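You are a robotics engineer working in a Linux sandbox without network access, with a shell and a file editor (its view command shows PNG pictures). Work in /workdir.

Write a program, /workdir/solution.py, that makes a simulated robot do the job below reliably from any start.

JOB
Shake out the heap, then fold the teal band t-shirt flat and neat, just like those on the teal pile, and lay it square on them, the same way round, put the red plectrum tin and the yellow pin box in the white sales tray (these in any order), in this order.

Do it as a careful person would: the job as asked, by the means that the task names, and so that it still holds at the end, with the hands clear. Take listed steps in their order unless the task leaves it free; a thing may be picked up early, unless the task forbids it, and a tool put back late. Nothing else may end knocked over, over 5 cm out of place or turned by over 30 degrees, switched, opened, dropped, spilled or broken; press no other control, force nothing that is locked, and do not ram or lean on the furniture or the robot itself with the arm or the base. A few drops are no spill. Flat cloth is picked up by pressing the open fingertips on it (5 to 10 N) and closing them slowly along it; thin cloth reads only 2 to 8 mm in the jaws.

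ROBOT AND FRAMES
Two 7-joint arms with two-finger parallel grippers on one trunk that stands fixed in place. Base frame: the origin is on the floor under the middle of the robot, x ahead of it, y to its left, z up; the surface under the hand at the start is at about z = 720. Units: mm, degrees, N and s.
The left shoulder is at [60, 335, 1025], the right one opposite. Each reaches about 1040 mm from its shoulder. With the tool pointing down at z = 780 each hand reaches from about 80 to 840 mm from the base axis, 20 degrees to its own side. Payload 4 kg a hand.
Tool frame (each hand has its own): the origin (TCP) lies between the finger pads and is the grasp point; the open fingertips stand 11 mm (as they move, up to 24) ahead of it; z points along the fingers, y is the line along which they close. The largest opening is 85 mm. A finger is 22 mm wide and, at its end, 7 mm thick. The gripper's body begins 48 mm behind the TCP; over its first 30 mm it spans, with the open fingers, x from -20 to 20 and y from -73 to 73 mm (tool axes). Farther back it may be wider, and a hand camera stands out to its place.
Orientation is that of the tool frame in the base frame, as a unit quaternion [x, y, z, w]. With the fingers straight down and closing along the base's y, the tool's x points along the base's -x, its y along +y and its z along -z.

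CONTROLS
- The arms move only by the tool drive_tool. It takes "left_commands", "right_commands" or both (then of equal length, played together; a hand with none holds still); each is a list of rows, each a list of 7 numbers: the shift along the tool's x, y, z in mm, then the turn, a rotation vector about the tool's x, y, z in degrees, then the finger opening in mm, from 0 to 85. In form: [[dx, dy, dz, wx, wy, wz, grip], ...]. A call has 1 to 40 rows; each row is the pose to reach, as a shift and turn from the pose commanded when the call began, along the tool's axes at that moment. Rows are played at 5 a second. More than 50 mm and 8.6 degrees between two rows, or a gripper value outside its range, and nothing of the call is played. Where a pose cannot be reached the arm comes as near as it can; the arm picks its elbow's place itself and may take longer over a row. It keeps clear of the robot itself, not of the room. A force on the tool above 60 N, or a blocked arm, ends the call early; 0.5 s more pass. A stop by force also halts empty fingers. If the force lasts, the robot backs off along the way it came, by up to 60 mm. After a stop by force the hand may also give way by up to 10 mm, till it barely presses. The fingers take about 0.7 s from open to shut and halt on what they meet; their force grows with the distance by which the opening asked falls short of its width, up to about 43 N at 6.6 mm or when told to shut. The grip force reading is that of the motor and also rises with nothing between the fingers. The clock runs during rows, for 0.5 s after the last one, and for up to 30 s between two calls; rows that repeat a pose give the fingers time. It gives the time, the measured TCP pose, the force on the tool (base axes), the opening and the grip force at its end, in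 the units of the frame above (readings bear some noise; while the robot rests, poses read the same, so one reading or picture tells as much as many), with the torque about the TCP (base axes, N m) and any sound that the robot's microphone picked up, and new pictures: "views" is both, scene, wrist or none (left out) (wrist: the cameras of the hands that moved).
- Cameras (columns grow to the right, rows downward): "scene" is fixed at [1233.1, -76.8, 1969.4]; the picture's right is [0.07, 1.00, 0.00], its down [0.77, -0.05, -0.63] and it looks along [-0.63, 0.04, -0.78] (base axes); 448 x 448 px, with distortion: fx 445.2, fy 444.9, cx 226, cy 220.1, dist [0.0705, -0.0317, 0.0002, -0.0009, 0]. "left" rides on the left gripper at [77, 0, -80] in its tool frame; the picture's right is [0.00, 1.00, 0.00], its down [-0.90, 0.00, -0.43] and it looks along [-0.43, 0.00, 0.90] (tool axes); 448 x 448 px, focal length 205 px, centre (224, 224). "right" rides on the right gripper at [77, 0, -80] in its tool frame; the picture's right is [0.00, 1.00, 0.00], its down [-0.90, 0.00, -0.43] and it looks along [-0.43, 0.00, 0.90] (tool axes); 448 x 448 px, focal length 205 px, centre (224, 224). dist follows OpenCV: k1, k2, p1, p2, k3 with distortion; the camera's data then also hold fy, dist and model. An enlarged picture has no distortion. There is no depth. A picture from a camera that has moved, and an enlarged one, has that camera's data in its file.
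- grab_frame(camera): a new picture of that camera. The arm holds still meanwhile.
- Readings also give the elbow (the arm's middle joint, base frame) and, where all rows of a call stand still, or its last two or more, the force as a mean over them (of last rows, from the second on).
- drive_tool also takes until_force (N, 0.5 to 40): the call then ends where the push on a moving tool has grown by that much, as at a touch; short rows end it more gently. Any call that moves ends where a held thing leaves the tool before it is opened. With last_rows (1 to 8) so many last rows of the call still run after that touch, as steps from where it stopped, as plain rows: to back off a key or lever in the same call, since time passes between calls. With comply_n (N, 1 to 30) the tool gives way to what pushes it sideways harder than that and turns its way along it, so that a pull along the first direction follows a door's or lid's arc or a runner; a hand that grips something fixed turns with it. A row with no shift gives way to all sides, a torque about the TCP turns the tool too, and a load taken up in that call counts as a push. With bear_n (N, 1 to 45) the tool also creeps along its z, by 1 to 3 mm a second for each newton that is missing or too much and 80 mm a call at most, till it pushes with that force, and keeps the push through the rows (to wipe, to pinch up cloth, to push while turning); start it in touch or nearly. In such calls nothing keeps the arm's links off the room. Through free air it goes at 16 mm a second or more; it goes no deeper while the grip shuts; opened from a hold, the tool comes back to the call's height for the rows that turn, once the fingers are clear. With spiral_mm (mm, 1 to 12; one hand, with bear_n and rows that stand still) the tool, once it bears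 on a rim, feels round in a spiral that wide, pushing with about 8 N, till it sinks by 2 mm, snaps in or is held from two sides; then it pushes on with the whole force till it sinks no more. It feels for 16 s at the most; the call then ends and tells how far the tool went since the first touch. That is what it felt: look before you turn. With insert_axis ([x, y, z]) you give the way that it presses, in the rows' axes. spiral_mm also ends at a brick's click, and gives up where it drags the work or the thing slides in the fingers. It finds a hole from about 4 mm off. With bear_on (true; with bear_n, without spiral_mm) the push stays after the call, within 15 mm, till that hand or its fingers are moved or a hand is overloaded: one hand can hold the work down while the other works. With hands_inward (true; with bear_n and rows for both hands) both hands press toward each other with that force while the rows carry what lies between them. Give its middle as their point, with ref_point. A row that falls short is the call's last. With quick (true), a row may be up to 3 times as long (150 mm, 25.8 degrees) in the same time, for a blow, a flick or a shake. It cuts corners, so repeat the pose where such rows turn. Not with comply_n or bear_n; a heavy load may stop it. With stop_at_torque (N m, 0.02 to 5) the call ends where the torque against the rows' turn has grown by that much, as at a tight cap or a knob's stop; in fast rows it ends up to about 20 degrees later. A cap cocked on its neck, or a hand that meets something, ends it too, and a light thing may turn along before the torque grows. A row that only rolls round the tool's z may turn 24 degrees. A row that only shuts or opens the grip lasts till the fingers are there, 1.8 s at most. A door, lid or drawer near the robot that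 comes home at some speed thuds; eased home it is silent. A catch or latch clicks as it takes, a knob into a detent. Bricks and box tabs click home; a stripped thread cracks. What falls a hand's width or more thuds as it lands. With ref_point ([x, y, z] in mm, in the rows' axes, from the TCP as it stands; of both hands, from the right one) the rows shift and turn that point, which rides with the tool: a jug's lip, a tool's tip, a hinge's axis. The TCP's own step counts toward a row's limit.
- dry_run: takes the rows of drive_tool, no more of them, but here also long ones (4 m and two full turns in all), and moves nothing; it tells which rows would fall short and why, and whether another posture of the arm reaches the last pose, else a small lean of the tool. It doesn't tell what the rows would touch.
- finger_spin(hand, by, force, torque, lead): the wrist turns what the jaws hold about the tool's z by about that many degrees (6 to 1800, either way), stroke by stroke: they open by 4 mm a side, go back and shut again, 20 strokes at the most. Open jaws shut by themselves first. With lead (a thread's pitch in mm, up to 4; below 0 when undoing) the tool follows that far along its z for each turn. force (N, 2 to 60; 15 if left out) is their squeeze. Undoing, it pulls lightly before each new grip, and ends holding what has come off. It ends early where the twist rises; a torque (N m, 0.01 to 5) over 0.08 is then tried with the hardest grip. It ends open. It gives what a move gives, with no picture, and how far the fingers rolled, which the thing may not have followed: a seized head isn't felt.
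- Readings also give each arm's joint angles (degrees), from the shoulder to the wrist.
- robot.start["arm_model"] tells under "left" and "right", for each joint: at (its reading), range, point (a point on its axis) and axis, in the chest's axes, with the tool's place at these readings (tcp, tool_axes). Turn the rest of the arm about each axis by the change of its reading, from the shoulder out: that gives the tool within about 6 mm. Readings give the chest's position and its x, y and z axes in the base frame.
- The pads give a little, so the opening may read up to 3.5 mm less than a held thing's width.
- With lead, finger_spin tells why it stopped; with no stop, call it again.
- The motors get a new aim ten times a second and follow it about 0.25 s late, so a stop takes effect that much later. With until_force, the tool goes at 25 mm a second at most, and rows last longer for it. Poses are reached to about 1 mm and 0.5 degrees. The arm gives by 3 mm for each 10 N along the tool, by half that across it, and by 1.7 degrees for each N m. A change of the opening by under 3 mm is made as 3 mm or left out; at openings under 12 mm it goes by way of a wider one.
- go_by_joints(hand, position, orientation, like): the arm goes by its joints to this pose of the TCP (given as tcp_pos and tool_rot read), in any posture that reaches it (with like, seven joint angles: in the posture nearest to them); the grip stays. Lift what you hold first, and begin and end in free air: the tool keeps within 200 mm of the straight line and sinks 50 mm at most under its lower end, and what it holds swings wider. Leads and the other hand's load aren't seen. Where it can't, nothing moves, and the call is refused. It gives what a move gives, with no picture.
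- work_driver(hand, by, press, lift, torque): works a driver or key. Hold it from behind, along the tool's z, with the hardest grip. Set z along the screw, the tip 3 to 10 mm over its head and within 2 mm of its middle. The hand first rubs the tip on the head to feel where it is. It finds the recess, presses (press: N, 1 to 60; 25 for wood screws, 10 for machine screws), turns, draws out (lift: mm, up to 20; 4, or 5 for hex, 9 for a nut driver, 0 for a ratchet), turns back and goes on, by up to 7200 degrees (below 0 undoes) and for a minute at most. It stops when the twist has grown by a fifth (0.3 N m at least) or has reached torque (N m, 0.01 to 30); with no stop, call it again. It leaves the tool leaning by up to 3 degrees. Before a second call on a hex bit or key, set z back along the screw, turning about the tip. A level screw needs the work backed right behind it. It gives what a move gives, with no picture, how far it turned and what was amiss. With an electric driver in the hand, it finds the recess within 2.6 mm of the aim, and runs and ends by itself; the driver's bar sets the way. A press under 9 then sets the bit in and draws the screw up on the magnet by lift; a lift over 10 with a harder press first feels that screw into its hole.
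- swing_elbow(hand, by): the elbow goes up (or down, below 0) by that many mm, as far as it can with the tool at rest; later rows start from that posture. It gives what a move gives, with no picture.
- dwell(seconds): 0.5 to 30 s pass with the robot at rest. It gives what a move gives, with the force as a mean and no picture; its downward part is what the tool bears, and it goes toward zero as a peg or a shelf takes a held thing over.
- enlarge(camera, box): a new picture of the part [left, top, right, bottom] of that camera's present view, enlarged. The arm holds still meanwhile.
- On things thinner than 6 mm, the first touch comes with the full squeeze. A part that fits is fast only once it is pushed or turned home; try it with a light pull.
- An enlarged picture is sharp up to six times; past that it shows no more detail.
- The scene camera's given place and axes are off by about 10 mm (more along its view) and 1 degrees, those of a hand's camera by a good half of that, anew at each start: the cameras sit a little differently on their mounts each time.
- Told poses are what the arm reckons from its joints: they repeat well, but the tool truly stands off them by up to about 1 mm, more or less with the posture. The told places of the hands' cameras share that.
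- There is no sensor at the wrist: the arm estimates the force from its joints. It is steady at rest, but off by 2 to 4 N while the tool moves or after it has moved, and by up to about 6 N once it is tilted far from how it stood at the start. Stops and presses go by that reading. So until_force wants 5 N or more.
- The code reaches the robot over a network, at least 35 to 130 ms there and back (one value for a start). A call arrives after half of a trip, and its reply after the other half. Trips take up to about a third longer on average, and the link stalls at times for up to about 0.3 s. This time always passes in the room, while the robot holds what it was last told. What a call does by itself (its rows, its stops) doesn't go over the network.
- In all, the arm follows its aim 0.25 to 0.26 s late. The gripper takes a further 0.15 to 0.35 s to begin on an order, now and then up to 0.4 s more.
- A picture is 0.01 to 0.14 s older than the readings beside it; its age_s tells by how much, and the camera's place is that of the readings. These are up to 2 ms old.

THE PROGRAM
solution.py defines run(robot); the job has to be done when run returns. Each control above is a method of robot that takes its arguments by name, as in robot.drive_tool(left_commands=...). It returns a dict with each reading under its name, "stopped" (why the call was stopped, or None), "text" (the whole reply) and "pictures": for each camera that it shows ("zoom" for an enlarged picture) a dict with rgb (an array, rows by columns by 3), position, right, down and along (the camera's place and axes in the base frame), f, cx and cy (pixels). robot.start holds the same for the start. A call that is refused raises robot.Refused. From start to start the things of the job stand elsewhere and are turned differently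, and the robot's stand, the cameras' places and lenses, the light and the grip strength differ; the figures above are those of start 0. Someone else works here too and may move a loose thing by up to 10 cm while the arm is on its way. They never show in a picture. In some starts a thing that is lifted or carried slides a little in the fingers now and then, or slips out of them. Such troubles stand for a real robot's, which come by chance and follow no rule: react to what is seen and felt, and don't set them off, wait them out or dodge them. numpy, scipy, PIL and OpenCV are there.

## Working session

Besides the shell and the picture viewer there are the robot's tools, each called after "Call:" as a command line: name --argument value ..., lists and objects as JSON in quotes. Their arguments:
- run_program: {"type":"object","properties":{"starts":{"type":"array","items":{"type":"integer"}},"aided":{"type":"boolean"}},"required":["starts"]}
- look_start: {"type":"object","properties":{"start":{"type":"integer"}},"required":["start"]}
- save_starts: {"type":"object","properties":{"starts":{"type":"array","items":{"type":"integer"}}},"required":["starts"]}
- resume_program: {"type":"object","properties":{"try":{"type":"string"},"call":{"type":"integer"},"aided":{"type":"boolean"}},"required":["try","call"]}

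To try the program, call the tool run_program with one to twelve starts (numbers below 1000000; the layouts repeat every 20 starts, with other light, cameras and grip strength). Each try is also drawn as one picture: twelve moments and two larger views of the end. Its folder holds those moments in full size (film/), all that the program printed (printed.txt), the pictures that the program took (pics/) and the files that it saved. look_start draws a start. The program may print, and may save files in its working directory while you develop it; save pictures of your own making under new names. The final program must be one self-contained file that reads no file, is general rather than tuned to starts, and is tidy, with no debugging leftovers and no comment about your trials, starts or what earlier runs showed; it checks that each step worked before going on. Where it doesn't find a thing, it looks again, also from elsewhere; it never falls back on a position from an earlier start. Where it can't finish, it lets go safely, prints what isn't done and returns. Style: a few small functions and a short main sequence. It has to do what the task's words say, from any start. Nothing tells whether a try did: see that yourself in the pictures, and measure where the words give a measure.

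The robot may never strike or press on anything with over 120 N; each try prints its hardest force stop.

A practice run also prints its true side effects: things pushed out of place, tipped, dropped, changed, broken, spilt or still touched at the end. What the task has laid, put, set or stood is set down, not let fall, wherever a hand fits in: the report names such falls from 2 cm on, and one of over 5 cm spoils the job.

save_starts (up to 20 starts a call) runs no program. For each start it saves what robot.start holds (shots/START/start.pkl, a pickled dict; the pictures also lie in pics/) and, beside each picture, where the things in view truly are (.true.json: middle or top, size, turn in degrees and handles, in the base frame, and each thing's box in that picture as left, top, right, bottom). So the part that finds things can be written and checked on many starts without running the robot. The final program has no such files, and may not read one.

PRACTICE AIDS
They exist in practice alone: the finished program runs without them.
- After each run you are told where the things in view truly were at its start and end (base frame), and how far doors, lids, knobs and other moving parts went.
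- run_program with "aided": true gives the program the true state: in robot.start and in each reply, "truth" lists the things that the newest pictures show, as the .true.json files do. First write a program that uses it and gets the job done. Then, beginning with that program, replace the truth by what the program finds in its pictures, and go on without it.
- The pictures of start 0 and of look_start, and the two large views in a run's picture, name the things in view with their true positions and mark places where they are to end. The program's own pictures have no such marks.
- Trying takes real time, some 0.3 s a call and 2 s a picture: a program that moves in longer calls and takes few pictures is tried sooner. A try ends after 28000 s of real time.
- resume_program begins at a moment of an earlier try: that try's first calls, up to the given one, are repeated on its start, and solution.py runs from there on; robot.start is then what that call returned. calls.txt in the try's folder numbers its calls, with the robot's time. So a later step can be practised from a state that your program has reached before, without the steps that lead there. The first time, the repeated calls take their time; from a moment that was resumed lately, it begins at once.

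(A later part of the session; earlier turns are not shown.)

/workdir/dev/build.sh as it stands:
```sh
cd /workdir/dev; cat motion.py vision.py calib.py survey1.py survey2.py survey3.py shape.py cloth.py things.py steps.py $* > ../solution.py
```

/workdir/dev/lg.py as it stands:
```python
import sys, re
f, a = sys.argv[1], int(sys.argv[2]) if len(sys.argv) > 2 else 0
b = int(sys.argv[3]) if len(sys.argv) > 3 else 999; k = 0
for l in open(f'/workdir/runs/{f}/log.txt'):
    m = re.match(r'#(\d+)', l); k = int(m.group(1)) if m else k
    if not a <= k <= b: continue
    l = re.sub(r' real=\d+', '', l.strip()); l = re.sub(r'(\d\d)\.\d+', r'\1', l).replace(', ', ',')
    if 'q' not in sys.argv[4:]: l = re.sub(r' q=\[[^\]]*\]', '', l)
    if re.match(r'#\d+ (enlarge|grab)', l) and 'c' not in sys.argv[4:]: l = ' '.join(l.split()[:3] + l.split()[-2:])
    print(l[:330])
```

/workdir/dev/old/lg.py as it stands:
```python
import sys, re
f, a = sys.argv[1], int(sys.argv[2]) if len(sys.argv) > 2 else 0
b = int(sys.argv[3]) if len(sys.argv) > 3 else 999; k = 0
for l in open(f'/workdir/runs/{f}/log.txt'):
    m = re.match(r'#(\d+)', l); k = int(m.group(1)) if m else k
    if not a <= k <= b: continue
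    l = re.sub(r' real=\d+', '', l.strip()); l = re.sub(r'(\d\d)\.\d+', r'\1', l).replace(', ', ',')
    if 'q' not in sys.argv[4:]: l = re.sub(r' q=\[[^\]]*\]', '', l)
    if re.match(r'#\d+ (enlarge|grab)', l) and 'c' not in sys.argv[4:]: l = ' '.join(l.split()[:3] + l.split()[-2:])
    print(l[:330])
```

View /workdir/v/a.png

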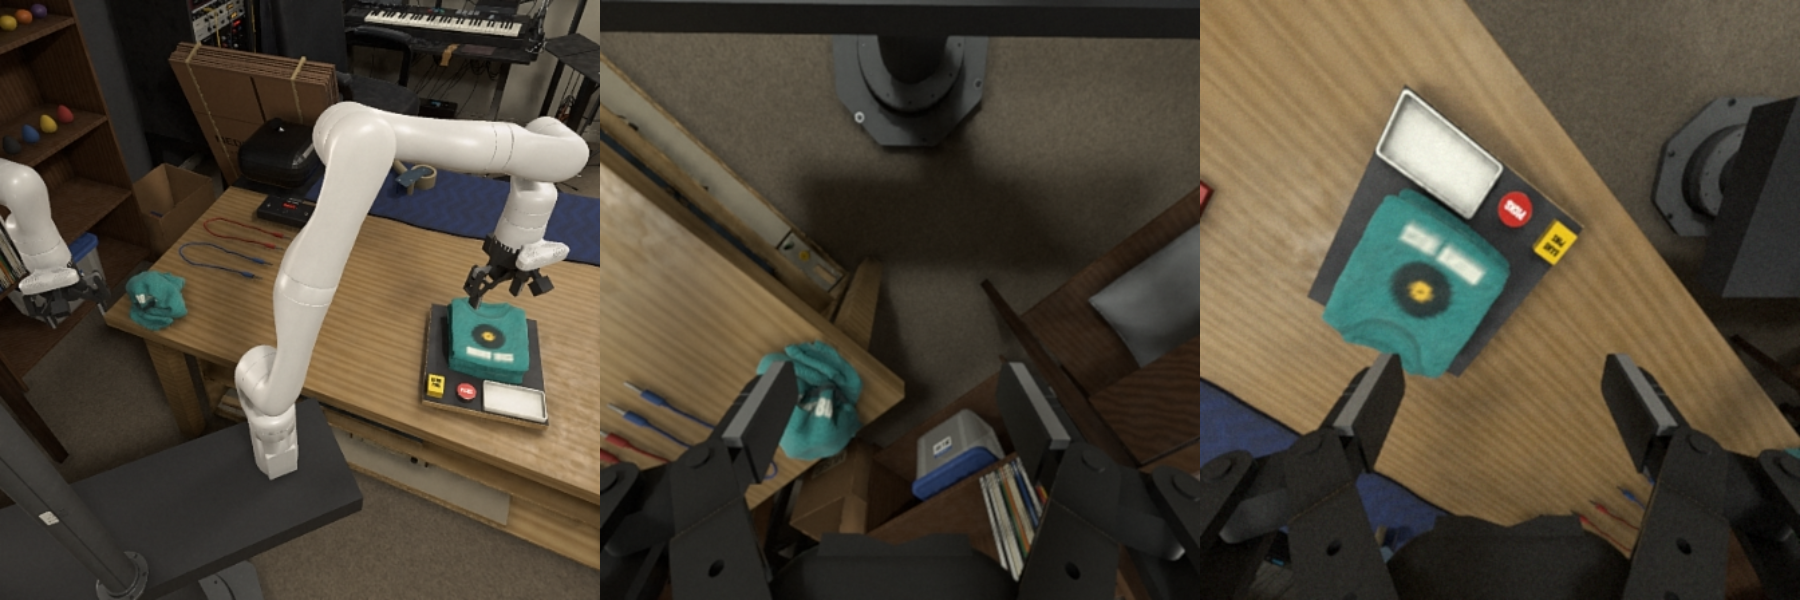

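```bash
cd /workdir; sh dev/build.sh dbg.py; grep -il "one.hand\|single" runs/*/solution.py dev/e*.py | head; for f in runs/0{1,2}*/solution.py; do echo "$f $(grep -o '^def [a-z_]*\(carry\|lift\|scoop\|stack\|slide\)[a-z_]*([^)]*)' $f | tr '\n' ' ')"; done | awk '{k=$0; sub(/^[^ ]* /,"",k); if(k!=p) print; p=k}' | cut -c1-260
```

```text
runs/007_start0/solution.py
runs/007_start18/solution.py
runs/007_start2/solution.py
runs/007_start5/solution.py
runs/007_start7/solution.py
runs/007_start9/solution.py
runs/008_start0/solution.py
runs/008_start18/solution.py
runs/008_start2/solution.py
runs/008_start5/solution.py
runs/010_start7/solution.py def stack(job, packet, pile, top) 
runs/022_start0/solution.py def carry(job, packet, size, goal, top) def stack(job, packet, size) 
```

Call:
run_program --starts '[0,2,5,9,11,18]' --aided true

```text
start 0: the program ran to its end; ended at 133 s after 79 calls; force stops 0; side effects: none; picture: runs/039_start0/film.png
truly, at the start (base frame, mm): teal band t-shirt middle [496.0, 383.0, 751.0], its own corners (two of the hem, then the upper outer ends) [[521.0, 320.0, 722.0], [497.0, 374.0, 721.0], [577.0, 446.0, 721.0], [444.0, 307.0, 721.0]], the middle of its top edge [472.0, 482.0, 722.0], 20% lying open; red plectrum tin middle [440.0, -403.0, 758.0], turned -90.0 degrees; tray top [446.0, -507.0, 752.0], turned -90.0 degrees; yellow pin box middle [443.0, -335.0, 759.0], turned -90.0 degrees; folded teal t-shirt middle [610.0, -447.0, 800.0], turned -90.0 degrees; folded teal t-shirt middle [617.0, -441.0, 779.0], turned -89.0 degrees; folded teal t-shirt middle [610.0, -450.0, 758.0], turned -92.0 degrees; black merch board middle [564.0, -446.0, 734.0], turned -90.0 degrees; white sales tray middle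 [446.0, -507.0, 756.0], turned -90.0 degrees; blue lead plug middle [670.0, 247.0, 727.0], turned -178.0 degrees; blue lead plug middle [740.0, 247.0, 727.0], turned -1.0 degrees; blue jack lead middle [706.0, 400.0, 724.0]; red lead plug middle [820.0, 247.0, 727.0], turned -1.0 degrees
truly, at the end (base frame, mm): teal band t-shirt middle [616.0, -25.0, 726.0], its own corners (two of the hem, then the upper outer ends) [[838.0, 116.0, 732.0], [777.0, -86.0, 723.0], [476.0, -165.0, 721.0], [502.0, 192.0, 729.0]], the middle of its top edge [423.0, -54.0, 722.0], 80% lying open; red plectrum tin middle [440.0, -403.0, 758.0], turned -90.0 degrees; tray top [446.0, -507.0, 752.0], turned -90.0 degrees; yellow pin box middle [443.0, -335.0, 759.0], turned -90.0 degrees; folded teal t-shirt middle [610.0, -447.0, 800.0], turned -90.0 degrees; folded teal t-shirt middle [617.0, -441.0, 779.0], turned -89.0 degrees; white sales tray middle [446.0, -507.0, 756.0], turned -90.0 degrees; folded teal t-shirt middle [610.0, -450.0, 758.0], turned -92.0 degrees; black merch board middle [564.0, -446.0, 734.0], turned -90.0 degrees
The shirt has to be begun again, as the hem does not lie open.
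The shirt has to be begun again, as a hand stopped 311 mm short.
Not done: the shirt is not folded and on the pile.
Not done: a hand stopped 463 mm short.

start 2: the program ran to its end; ended at 330 s after 171 calls; force stops 0; side effects: none; picture: runs/039_start2/film.png
truly, at the start (base frame, mm): teal band t-shirt middle [577.0, 356.0, 751.0], its own corners (two of the hem, then the upper outer ends) [[584.0, 289.0, 722.0], [576.0, 347.0, 721.0], [673.0, 397.0, 721.0], [506.0, 297.0, 721.0]], the middle of its top edge [579.0, 457.0, 722.0], 21% lying open; red plectrum tin middle [591.0, -409.0, 758.0], turned -100.0 degrees; tray top [580.0, -512.0, 752.0], turned -100.0 degrees; yellow pin box middle [605.0, -342.0, 759.0], turned -100.0 degrees; white sales tray middle [580.0, -512.0, 756.0], turned -100.0 degrees; blue lead plug middle [770.0, 247.0, 727.0], turned -178.0 degrees; folded teal t-shirt middle [751.0, -479.0, 800.0], turned -99.0 degrees; black merch board middle [707.0, -471.0, 734.0], turned -100.0 degrees
truly, at the end (base frame, mm): teal band t-shirt middle [730.0, -470.0, 824.0], its own corners (two of the hem, then the upper outer ends) [[808.0, -471.0, 820.0], [789.0, -498.0, 818.0], [767.0, -466.0, 818.0], [731.0, -402.0, 819.0]], the middle of its top edge [835.0, -475.0, 812.0], 27% lying open; red plectrum tin middle [564.0, -529.0, 762.0], turned -101.0 degrees; tray top [570.0, -503.0, 752.0], turned -99.0 degrees; yellow pin box middle [575.0, -475.0, 763.0], turned -98.0 degrees; white sales tray middle [570.0, -503.0, 756.0], turned -99.0 degrees; folded teal t-shirt middle [738.0, -471.0, 800.0], turned -98.0 degrees; folded teal t-shirt middle [744.0, -472.0, 779.0], turned -97.0 degrees; folded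 teal t-shirt middle [738.0, -478.0, 758.0], turned -100.0 degrees; black merch board middle [694.0, -460.0, 734.0], turned -98.0 degrees
truly, parts that move: badge die slide slides from 0 (shut) to 100 (open) mm: 0 at the start, 0 to 0 on the way, 0 at the end
The folded shirt measures 205 x 190 mm, those on the pile 213 x 185 mm.

start 5: the program ran to its end; ended at 327 s after 175 calls; force stops 0; side effects: none; picture: runs/039_start5/film.png
truly, at the start (base frame, mm): teal band t-shirt middle [669.0, 402.0, 751.0], its own corners (two of the hem, then the upper outer ends) [[669.0, 334.0, 722.0], [667.0, 393.0, 721.0], [768.0, 433.0, 721.0], [593.0, 350.0, 721.0]], the middle of its top edge [681.0, 502.0, 722.0], 21% lying open; red plectrum tin middle [672.0, -451.0, 758.0], turned -93.0 degrees; tray top [674.0, -555.0, 752.0], turned -93.0 degrees; yellow pin box middle [678.0, -383.0, 759.0], turned -93.0 degrees; white sales tray middle [674.0, -555.0, 756.0], turned -93.0 degrees
truly, at the end (base frame, mm): teal band t-shirt middle [808.0, -496.0, 827.0], its own corners (two of the hem, then the upper outer ends) [[830.0, -527.0, 812.0], [858.0, -512.0, 827.0], [832.0, -499.0, 811.0], [846.0, -481.0, 812.0]], the middle of its top edge [911.0, -471.0, 812.0], 27% lying open; red plectrum tin middle [667.0, -570.0, 762.0], turned -92.0 degrees; tray top [669.0, -542.0, 752.0], turned -90.0 degrees; yellow pin box middle [669.0, -512.0, 763.0], turned -91.0 degrees; white sales tray middle [669.0, -542.0, 756.0], turned -90.0 degrees
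truly, parts that move: badge die slide slides from 0 (shut) to 100 (open) mm: 0 at the start, 0 to 0 on the way, 0 at the end; tester test button slides from 0 (shut) to 3 (open) mm: -0 at the start, -0 to -0 on the way, -0 at the end
The folded shirt measures 218 x 198 mm, those on the pile 213 x 187 mm.

start 9: the program ran to its end; ended at 319 s after 172 calls; force stops 0; side effects: none; picture: runs/039_start9/film.png
truly, at the start (base frame, mm): teal band t-shirt middle [371.0, 114.0, 751.0], its own corners (two of the hem, then the upper outer ends) [[374.0, 46.0, 722.0], [369.0, 105.0, 721.0], [469.0, 148.0, 721.0], [297.0, 59.0, 721.0]], the middle of its top edge [380.0, 214.0, 722.0], 20% lying open; red plectrum tin middle [378.0, -721.0, 758.0], turned -74.0 degrees; tray top [414.0, -818.0, 752.0], turned -74.0 degrees; yellow pin box middle [361.0, -654.0, 759.0], turned -74.0 degrees; folded teal t-shirt middle [553.0, -714.0, 800.0], turned -73.0 degrees; folded teal t-shirt middle [558.0, -706.0, 779.0], turned -72.0 degrees; blue lead plug middle [570.0, -53.0, 727.0], turned -178.0 degrees; folded teal t-shirt middle [554.0, -712.0, 758.0], turned -75.0 degrees; black merch board middle [509.0, -726.0, 734.0], turned -74.0 degrees; blue lead plug middle [640.0, -53.0, 727.0], turned -1.0 degrees; white sales tray middle [414.0, -818.0, 756.0], turned -74.0 degrees; blue jack lead middle [606.0, 100.0, 724.0]; red lead plug middle [720.0, -53.0, 727.0], turned -1.0 degrees
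truly, at the end (base frame, mm): teal band t-shirt middle [536.0, -711.0, 827.0], its own corners (two of the hem, then the upper outer ends) [[597.0, -673.0, 823.0], [584.0, -710.0, 820.0], [547.0, -692.0, 816.0], [526.0, -655.0, 827.0]], the middle of its top edge [639.0, -680.0, 815.0], 26% lying open; red plectrum tin middle [419.0, -836.0, 762.0], turned -71.0 degrees; tray top [410.0, -810.0, 752.0], turned -71.0 degrees; yellow pin box middle [400.0, -784.0, 763.0], turned -71.0 degrees; folded teal t-shirt middle [543.0, -708.0, 800.0], turned -74.0 degrees; folded teal t-shirt middle [548.0, -700.0, 779.0], turned -73.0 degrees; white sales tray middle [410.0, -810.0, 756.0], turned -71.0 degrees; folded teal t-shirt middle [545.0, -703.0, 758.0], turned -75.0 degrees; black merch board middle [499.0, -714.0, 734.0], turned -73.0 degrees
The folded shirt measures 219 x 198 mm, those on the pile 217 x 189 mm.

start 11: the program ran to its end; ended at 356 s after 212 calls; force stops 0; side effects: none; picture: runs/039_start11/film.png
truly, at the start (base frame, mm): teal band t-shirt middle [443.0, 443.0, 751.0], its own corners (two of the hem, then the upper outer ends) [[432.0, 376.0, 722.0], [439.0, 434.0, 722.0], [545.0, 458.0, 721.0], [359.0, 403.0, 721.0]], the middle of its top edge [470.0, 540.0, 722.0], 21% lying open; red plectrum tin middle [398.0, -370.0, 758.0], turned -89.0 degrees; tray top [407.0, -474.0, 752.0], turned -89.0 degrees; yellow pin box middle [399.0, -302.0, 759.0], turned -89.0 degrees; folded teal t-shirt middle [569.0, -409.0, 800.0], turned -89.0 degrees; folded teal t-shirt middle [577.0, -402.0, 779.0], turned -88.0 degrees; folded teal t-shirt middle [570.0, -411.0, 758.0], turned -90.0 degrees; black merch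 board middle [524.0, -409.0, 734.0], turned -89.0 degrees; blue lead plug middle [620.0, 297.0, 727.0], turned -178.0 degrees; white sales tray middle [407.0, -474.0, 756.0], turned -89.0 degrees; blue lead plug middle [690.0, 297.0, 727.0], turned -1.0 degrees; red lead plug middle [770.0, 297.0, 727.0], turned -1.0 degrees; blue jack lead middle [656.0, 450.0, 724.0]; red lead plug middle [830.0, 297.0, 727.0], turned -178.0 degrees
truly, at the end (base frame, mm): teal band t-shirt middle [548.0, -419.0, 827.0], its own corners (two of the hem, then the upper outer ends) [[580.0, -422.0, 814.0], [623.0, -431.0, 818.0], [580.0, -404.0, 823.0], [591.0, -370.0, 811.0]], the middle of its top edge [664.0, -393.0, 812.0], 30% lying open; red plectrum tin middle [407.0, -498.0, 762.0], turned -97.0 degrees; tray top [407.0, -476.0, 752.0], turned -89.0 degrees; yellow pin box middle [399.0, -302.0, 759.0], turned -89.0 degrees; folded teal t-shirt middle [569.0, -409.0, 800.0], turned -89.0 degrees; folded teal t-shirt middle [577.0, -402.0, 779.0], turned -88.0 degrees; folded teal t-shirt middle [570.0, -410.0, 758.0], turned -90.0 degrees; white sales tray middle [407.0, -476.0, 756.0], turned -89.0 degrees; black merch board middle [524.0, -409.0, 734.0], turned -89.0 degrees; blue jack lead middle [656.0, 450.0, 724.0]
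truly, parts that move: tester test button slides from 0 (shut) to 3 (open) mm: -0 at the start, -0 to -0 on the way, -0 at the end
The folded shirt measures 214 x 209 mm, those on the pile 215 x 186 mm.
Trying again, as the fingers met something at the yellow pin box.
Trying again, as the fingers met something at the yellow pin box.
Trying again, as the fingers met something at the yellow pin box.
Trying again, as the fingers met something at the yellow pin box.
Trying again, as the fingers met something at the yellow pin box.
Trying again, as the fingers met something at the yellow pin box.
Trying again, as the fingers met something at the yellow pin box.
Not done: the tin and the box are not both in the tray.

start 18: the program ran to its end; ended at 277 s after 142 calls; force stops 0; side effects: none; picture: runs/039_start18/film.png
truly, at the start (base frame, mm): teal band t-shirt middle [327.0, 638.0, 751.0], its own corners (two of the hem, then the upper outer ends) [[326.0, 571.0, 722.0], [325.0, 629.0, 721.0], [427.0, 667.0, 721.0], [250.0, 588.0, 721.0]], the middle of its top edge [342.0, 738.0, 722.0], 20% lying open; red plectrum tin middle [308.0, -187.0, 758.0], turned -96.0 degrees; tray top [304.0, -292.0, 752.0], turned -96.0 degrees; yellow pin box middle [318.0, -120.0, 759.0], turned -96.0 degrees; folded teal t-shirt middle [473.0, -248.0, 800.0], turned -96.0 degrees; folded teal t-shirt middle [478.0, -248.0, 779.0], turned -95.0 degrees; folded teal t-shirt middle [472.0, -256.0, 758.0], turned -98.0 degrees; black merch board middle [428.0, -243.0, 734.0], turned -96.0 degrees; blue lead plug middle [520.0, 497.0, 727.0], turned -178.0 degrees; white sales tray middle [304.0, -292.0, 756.0], turned -96.0 degrees; blue lead plug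 middle [590.0, 497.0, 727.0], turned -1.0 degrees; blue jack lead middle [556.0, 650.0, 724.0]; red lead plug middle [670.0, 497.0, 727.0], turned -1.0 degrees
truly, at the end (base frame, mm): teal band t-shirt middle [466.0, -245.0, 824.0], its own corners (two of the hem, then the upper outer ends) [[545.0, -240.0, 816.0], [522.0, -258.0, 821.0], [470.0, -276.0, 819.0], [475.0, -197.0, 819.0]], the middle of its top edge [565.0, -250.0, 812.0], 26% lying open; red plectrum tin middle [304.0, -319.0, 762.0], turned -97.0 degrees; tray top [304.0, -292.0, 752.0], turned -96.0 degrees; yellow pin box middle [318.0, -120.0, 759.0], turned -96.0 degrees; badge press plunger middle [770.0, -540.0, 857.0], slid to -0.0 (shut 0.0, open 31.0); folded teal t-shirt middle [473.0, -249.0, 800.0], turned -96.0 degrees; folded teal t-shirt middle [478.0, -248.0, 779.0], turned -95.0 degrees; blue jack lead middle [556.0, 650.0, 724.0]; folded teal t-shirt middle [472.0, -256.0, 758.0], turned -98.0 degrees; blue lead plug middle [520.0, 497.0, 727.0], turned -178.0 degrees; black merch board middle [428.0, -243.0, 734.0], turned -96.0 degrees; red jack lead middle [701.0, 648.0, 724.0]; blue lead plug middle [590.0, 497.0, 727.0], turned -1.0 degrees
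truly, parts that move: badge press plunger slides from 0 (shut) to 31 (open) mm: -0 at the start, -0 to -0 on the way, -0 at the end
The folded shirt measures 206 x 188 mm, those on the pile 210 x 185 mm.
Not done: the right camera cannot be aimed at [ 244. -291.  763.].
```

```bash
cd /workdir; python dev/show.py 039_start0 6 300 0; python dev/lg.py 039_start0 44 80 c q | cut -c1-330
```

```text
#44 enlarge scene [[568,-45,889],[531,-212,1070],[519,-173,1097],[573,195,1121]] [604,-29,1060] 0.22 1136 @shake_out/spread/snap
#45 t=79 n=16 l [445,203,801] F[-0.9,-0.9,-0.7] o=3.2 q=[-2,35,-13,116,-16,29,7] r [440,-195,803] F[0.4,-0.3,-0.8] o=4.8 q=[-18,39,-37,117,17,28,-27] @shake_out/spread
#46 t=81 n=6 l [444,203,877] F[-0.4,0.2,-1.2] o=36 q=[-2,25,-12,112,-15,42,3] r [440,-195,878] F[0.0,-0.1,0.0] o=35 q=[-24,32,-46,112,12,40,-26] @shake_out/spread/let_go
#47 t=83 n=4 l [537,146,1141] F[-1.0,-0.7,-1.3] o=85 q=[11,19,1,70,-18,82,-8] r [533,-138,1141] F[0.4,-0.2,-0.3] o=85 q=[-16,24,-46,69,3,79,-26] @lay_flat/look
#48 enlarge left [[645,-37,733],[431,-214,721],[399,-204,735],[455,208,730]] [498,-38,726] 0.43 794 @lay_flat/look
#49 enlarge right [[645,-37,733],[431,-214,721],[399,-204,735],[455,208,730]] [498,-38,726] 0.43 794 @lay_flat/look
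likeness 0.91 [-1.  0.]
flat False [353.  77.] -51 print False
#50 t=86 n=5 l [623,-36,747] F[-1.3,-0.3,-0.5] o=36 q=[32,67,-1,48,2,65,4] r [478,-194,747] F[1.0,-1.7,1.6] o=36 q=[6,45,-17,107,23,32,-76] @lay_flat/lay_from_hem/pinch
#51 t=87 n=3 l [624,-37,743] F[-2.5,2.2,6.6] o=36 q=[32,67,-2,48,1,64,4] r [479,-194,745] F[-1.0,-2.0,6.6] o=36 q=[6,45,-17,107,23,31,-76] @lay_flat/lay_from_hem/pinch
#52 t=90 n=9 l [622,-41,745] F[-2.5,-2.7,8.2] o=4.0 q=[32,67,-2,48,1,64,4] r [480,-192,747] F[0.6,-0.7,7.1] o=4.8 q=[7,45,-17,107,23,31,-77] @lay_flat/lay_from_hem/pinch
#53 t=93 n=10 l [517,111,1217] F[1.1,-3.2,-1.5] o=4.0 q=[30,15,7,60,-2,87,-29] r [516,-104,1217] F[0.4,2.0,-1.1] o=4.8 q=[3,19,-38,58,15,89,-31] @lay_flat/lay_from_hem
#54 t=96 n=10 l [516,111,1218] F[-1.1,-1.7,-1.0] o=4.0 q=[30,15,6,60,-2,87,-30] r [516,-104,1217] F[-1.3,0.9,-1.1] o=4.8 q=[4,19,-36,58,14,89,-30] @lay_flat/lay_from_hem/shake
#55 enlarge scene [[537,113,1211],[514,-90,1154],[544,-130,876],[522,128,870]] [471,-52,824] 0.18 1221 @lay_flat/lay_from_hem/snap
#56 t=102 n=29 l [806,106,761] F[0.3,-3.1,-0.7] o=4.0 q=[16,74,0,29,0,64,-21] r [804,-107,762] F[0.4,3.4,0.3] o=4.8 q=[9,76,-34,34,37,63,-23] @lay_flat/lay_from_hem
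#57 t=105 n=6 l [805,109,831] F[-0.9,0.5,-0.4] o=36 q=[16,68,0,32,0,66,-21] r [805,-110,836] F[-0.5,-1.1,-0.1] o=35 q=[9,70,-34,32,35,68,-22] @lay_flat/lay_from_hem/let_go
#58 t=107 n=5 l [537,147,1139] F[0.1,-0.4,-1.0] o=85 q=[4,19,-11,70,-13,80,-11] r [534,-140,1139] F[0.5,-0.7,1.1] o=85 q=[-20,26,-55,69,9,79,-30] @lay_flat/look
#59 enlarge left [[838,116,732],[777,-86,723],[476,-165,721],[502,192,729]] [423,-54,722] 0.8 768 @lay_flat/look
#60 enlarge right [[838,116,732],[777,-86,723],[476,-165,721],[502,192,729]] [423,-54,722] 0.8 768 @lay_flat/look
likeness 0.91 [-1.  0.]
PRINT The shirt has to be begun again,as the hem does not lie open.
#61 t=110 n=5 l [533,141,1211] F[-0.9,0.3,-1.2] o=50 q=[16,17,-9,58,3,89,-23] r [530,-134,1211] F[0.5,-2.2,-0.1] o=50 q=[-6,22,-50,57,21,91,-36] @set_down
#62 t=112 n=2 l [536,147,1141] F[-0.7,-0.9,-0.8] o=85 q=[4,19,-10,70,-13,81,-12] r [533,-139,1141] F[0.4,-0.7,0.1] o=85 q=[-20,26,-55,69,9,80,-30] @take_again/look
#63 enlarge left [[838,116,732],[777,-86,723],[476,-165,721],[502,192,729]] [423,-54,722] 0.8 768 @take_again/look
#64 enlarge right [[838,116,732],[777,-86,723],[476,-165,721],[502,192,729]] [423,-54,722] 0.8 768 @take_again/look
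#65 t=114 n=10 l [501,-71,916] F[0.0,-0.8,-0.1] o=36 q=[29,43,-23,71,14,63,29] r [532,-135,1183] F[1.3,-0.4,-0.6] o=85 q=[-10,24,-51,62,17,87,-35] !left hand out of reach,approached as far as the arm can: row 5 (row 5: the arm would meet the other arm; short by 67 mm and 17 degrees) !right hand out of reach,approached as far as 
#66 t=115 n=1 l [501,-70,916] F[0.1,-0.7,0.0] o=36 q=[29,43,-23,71,14,63,29] r [532,-135,1183] F[1.3,-0.5,-0.7] o=85 q=[-10,24,-51,62,17,87,-35] @take_again/take_side/pinch_tips/pinch/arrive
#67 t=117 n=5 l [501,-70,917] F[-0.5,-0.2,0.0] o=50 q=[29,43,-23,70,14,64,29] r [530,-134,1218] F[0.4,0.3,-0.2] o=50 q=[-8,21,-50,58,19,90,-36] !left hand out of reach,approached as far as the arm can: row 4 (row 4: the arm would meet the other arm; short by 34 mm and 3.0 degrees) @take_again/take_side/set_down
#68 t=118 n=1 l [501,-70,917] F[-0.5,-0.3,0.0] o=50 q=[29,43,-23,71,14,64,29] r [530,-134,1218] F[0.3,-0.3,0.2] o=50 q=[-8,21,-50,58,19,89,-36] @take_again/take_side/set_down/arrive
#69 t=118 n=6 l [501,-72,918] F[-1.1,0.4,-0.1] o=50 q=[31,45,-22,67,15,68,29] r [530,-134,1218] F[1.3,-0.3,0.2] o=50 q=[-7,22,-50,57,20,90,-36] !left hand out of reach,approached as far as the arm can: row 1 (row 1: the arm would meet the other arm; short by 2.0 mm and 4.0 degrees) @take_again/take_side/look
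#70 t=119 n=1 l [501,-72,917] F[-0.5,1.1,0.2] o=85 q=[31,45,-22,66,15,68,29] r [530,-134,1218] F[1.2,-0.5,0.2] o=85 q=[-7,22,-50,57,20,90,-36] @take_again/take_side/look/arrive
PRINT The shirt has to be begun again,as a hand stopped 311 mm short.
#71 t=121 n=5 l [501,-71,923] F[0.3,0.5,-0.1] o=50 q=[31,44,-22,66,15,69,29] r [528,-135,1253] F[0.6,-0.7,-0.6] o=50 q=[-7,19,-50,55,20,91,-35] !left hand out of reach,approached as far as the arm can: row 4 (row 4: the arm would meet the other arm; short by 29 mm and 1.0 degrees) @set_down
#72 t=122 n=1 l [501,-71,924] F[0.2,0.6,0.2] o=50 q=[31,44,-22,66,15,69,29] r [528,-135,1253] F[0.3,-0.5,-0.5] o=50 q=[-7,19,-50,55,20,91,-35] @set_down/arrive
PRINT Not done: the shirt is not folded and on the pile.
#73 t=124 n=5 l [502,-73,981] F[-0.8,0.4,-1.1] o=50 q=[33,44,-21,55,14,83,30] r [526,-137,1322] F[0.6,-1.0,-0.4] o=50 q=[-7,16,-49,47,20,93,-33] !left hand out of reach,approached as far as the arm can: row 5 (row 5: the arm would meet the other arm; short by 13 mm and 1.0 degrees) @set_down
#74 t=124 n=1 l [502,-73,980] F[-0.6,0.4,-0.8] o=50 q=[33,44,-21,55,14,83,30] r [526,-136,1322] F[0.5,-0.6,-0.4] o=50 q=[-7,16,-49,47,20,93,-33] @set_down/arrive
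#75 t=125 n=1 l [502,-72,987] F[-0.4,0.0,-0.2] o=50 q=[34,45,-21,53,15,84,30] r [526,-136,1321] F[-0.9,-0.8,-0.7] o=50 q=[-7,16,-50,48,19,92,-33] !left hand out of reach,approached as far as the arm can: row 1 (row 1: the arm would meet the other arm; short by 7.0 mm and 0.0 degrees) @set_down/arrive
#76 t=127 n=6 r [520,-157,1301] F[2.1,-4.1,-0.9] o=85 q=[-15,14,-53,54,16,89,-32] !right hand out of reach,approached as far as the arm can: row 2 (row 2: the arm would meet the other arm; short by 68 mm and 4.0 degrees) !the left wrist leant on something,up to 5 N @fill_tray/find_thing
#77 t=128 n=1 r [520,-157,1301] F[2.2,-3.9,-0.9] o=85 q=[-15,14,-53,54,16,89,-32] @fill_tray/find_thing/arrive
PRINT Not done: a hand stopped 463 mm short.
#78 t=130 n=5 l [500,-72,1057] F[-1.2,0.0,-0.1] o=50 q=[34,42,-21,45,14,93,31] r [515,-155,1370] F[-0.3,-1.7,0.7] o=50 q=[-11,13,-52,44,19,94,-31] !the left wrist leant on something,up to 5 N @set_down
#79 t=133 n=6 l [507,453,1124] F[-0.5,0.2,-0.7] o=85 q=[-12,16,5,73,-2,85,2] r [505,-541,1122] F[-0.8,-1.4,0.6] o=85 q=[-48,24,-37,66,15,88,-11] @
```

View /workdir/v/b.png

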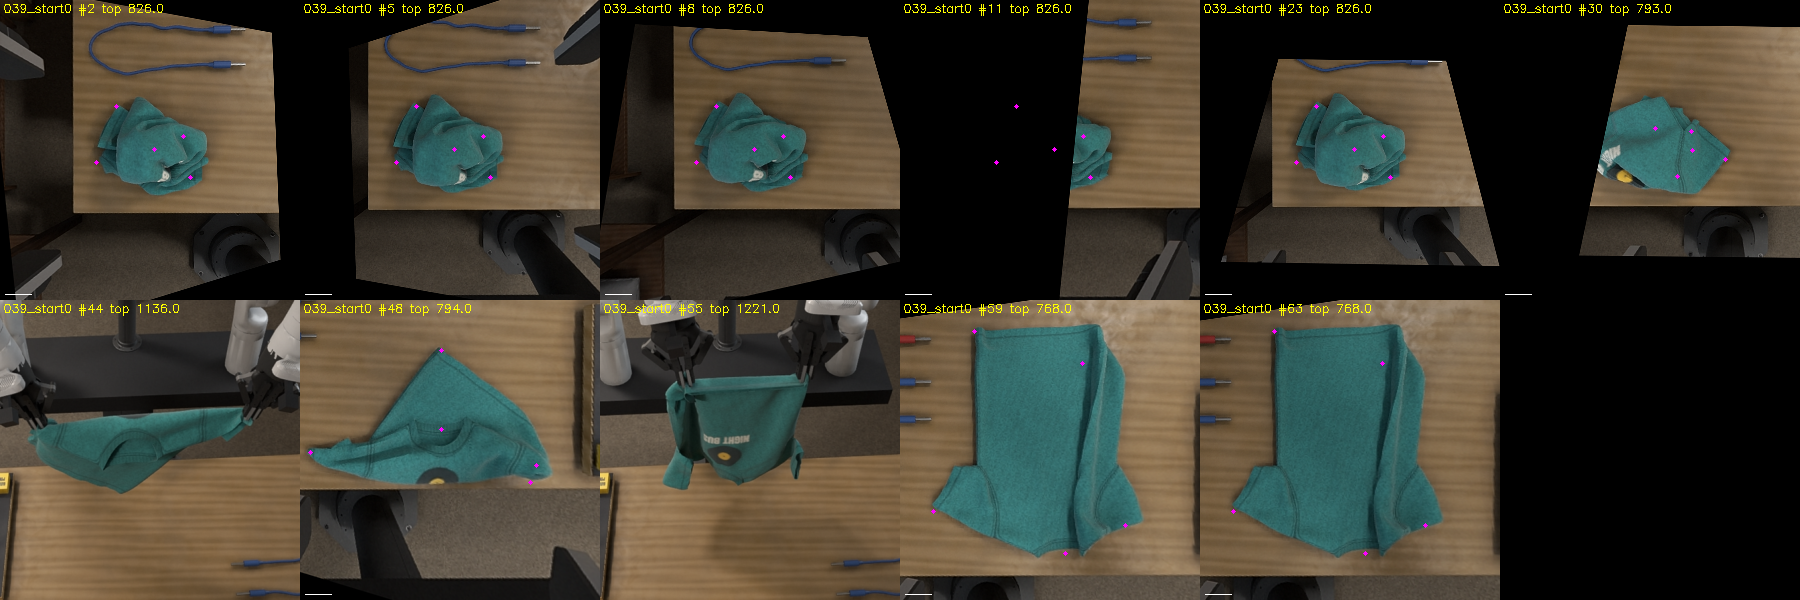

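```bash
cd /workdir; python dev/show.py 039_start2,039_start5,039_start9,039_start11,039_start18 7 270 0 '^fold|stack/snap|side_view|stack/find/'; grep -h "widths\|^untidy\|^pinched\|^top" runs/039_start{2,5,9,11,18}/log.txt; python dev/t11.py '039*'
```

```text
top [ 744. -478.] -8.8 [203. 172.]
top [ 745. -478.] -8.8 [208. 176.]
pinched [array([389., 126.]), array([388., 121.])]
pinched [array([105., 163.]), array([134., 200.])]
widths [(30, 87, -95), (100, 86, -102), (170, 88, -100), (250, 89, -99), (330, 87, -89), (400, 80, -78)] 0 434
untidy 0.74
top [ 727. -353.] -6.3 [208. 177.]
top [ 730. -354.] -5.8 [208. 194.]
top [ 733. -472.] -7.3 [208. 192.]
top [ 832. -497.] -1.5 [202. 173.]
top [ 833. -498.] -1.5 [208. 178.]
pinched [array([394., 126.]), array([394., 115.])]
pinched [array([134., 203.]), array([136., 200.])]
widths [(30, 91, -97), (100, 93, -101), (170, 97, -101), (250, 97, -99), (330, 91, -87), (400, 85, -73)] 3 437
untidy 0.45
top [ 795. -320.] -0.0 [208. 178.]
top [ 792. -328.] 4.5 [225. 186.]
top [ 819. -493.] 2.5 [224. 186.]
top [ 545. -715.] 17.6 [205. 174.]
top [ 547. -715.] 17.6 [212. 180.]
pinched [array([394., 124.]), array([389., 141.])]
pinched [array([110., 156.]), array([150., 207.])]
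widths [(30, 92, -101), (100, 93, -103), (170, 88, -104), (250, 87, -105), (330, 86, -100), (400, 82, -89)] 0 440
untidy 0.51
top [ 501. -593.] 19.1 [211. 181.]
top [ 504. -595.] 20.6 [211. 196.]
top [ 542. -712.] 18.6 [212. 196.]
top [ 560. -410.] 1.9 [204. 172.]
top [ 562. -410.] 1.9 [210. 177.]
pinched [array([392., 130.]), array([391., 129.])]
pinched [array([136., 205.]), array([106., 164.])]
widths [(30, 88, -104), (100, 98, -104), (170, 100, -104), (250, 102, -102), (330, 92, -94), (400, 78, -82)] 1 438
untidy 0.84
top [ 563. -407.] 2.4 [211. 178.]
top [ 560. -415.] 8.9 [225. 203.]
top [ 466. -249.] -5.0 [198. 170.]
top [ 466. -250.] -5.0 [205. 176.]
pinched [array([389., 126.]), array([393., 130.])]
pinched [array([113., 161.]), array([ 96., 168.])]
widths [(30, 88, -99), (100, 87, -95), (170, 83, -98), (250, 85, -97), (330, 82, -91), (400, 80, -75)] 6 437
untidy 0.55
top [ 468. -249.] -5.5 [207. 177.]
top [ 468. -243.] -2.0 [209. 189.]
039_start11 096 [214. 209.] fill 0.987 out [7. 6. 1. 4.] print 2564 [117.  -6.] U 0.83 top 757.0 neck [105.   8.] 722.0
039_start18 100 [206. 188.] fill 0.978 out [8. 4. 2. 7.] print 1830 [114.  -6.] U 0.55 top 760.0 neck [97. -2.] 722.0
039_start2 098 [205. 190.] fill 0.981 out [8. 4. 2. 6.] print 2178 [115.  -3.] U 0.74 top 759.0 neck [103.   5.] 727.0
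039_start5 101 [218. 198.] fill 0.971 out [7. 7. 2. 6.] print 2542 [115.  -3.] U 0.47 top 760.0 neck [107.  -5.] 722.0
039_start9 096 [219. 198.] fill 0.994 out [7. 2. 1. 7.] print 2690 [119.  -2.] U 0.46 top 762.0 neck [109.  -1.] 722.0
```

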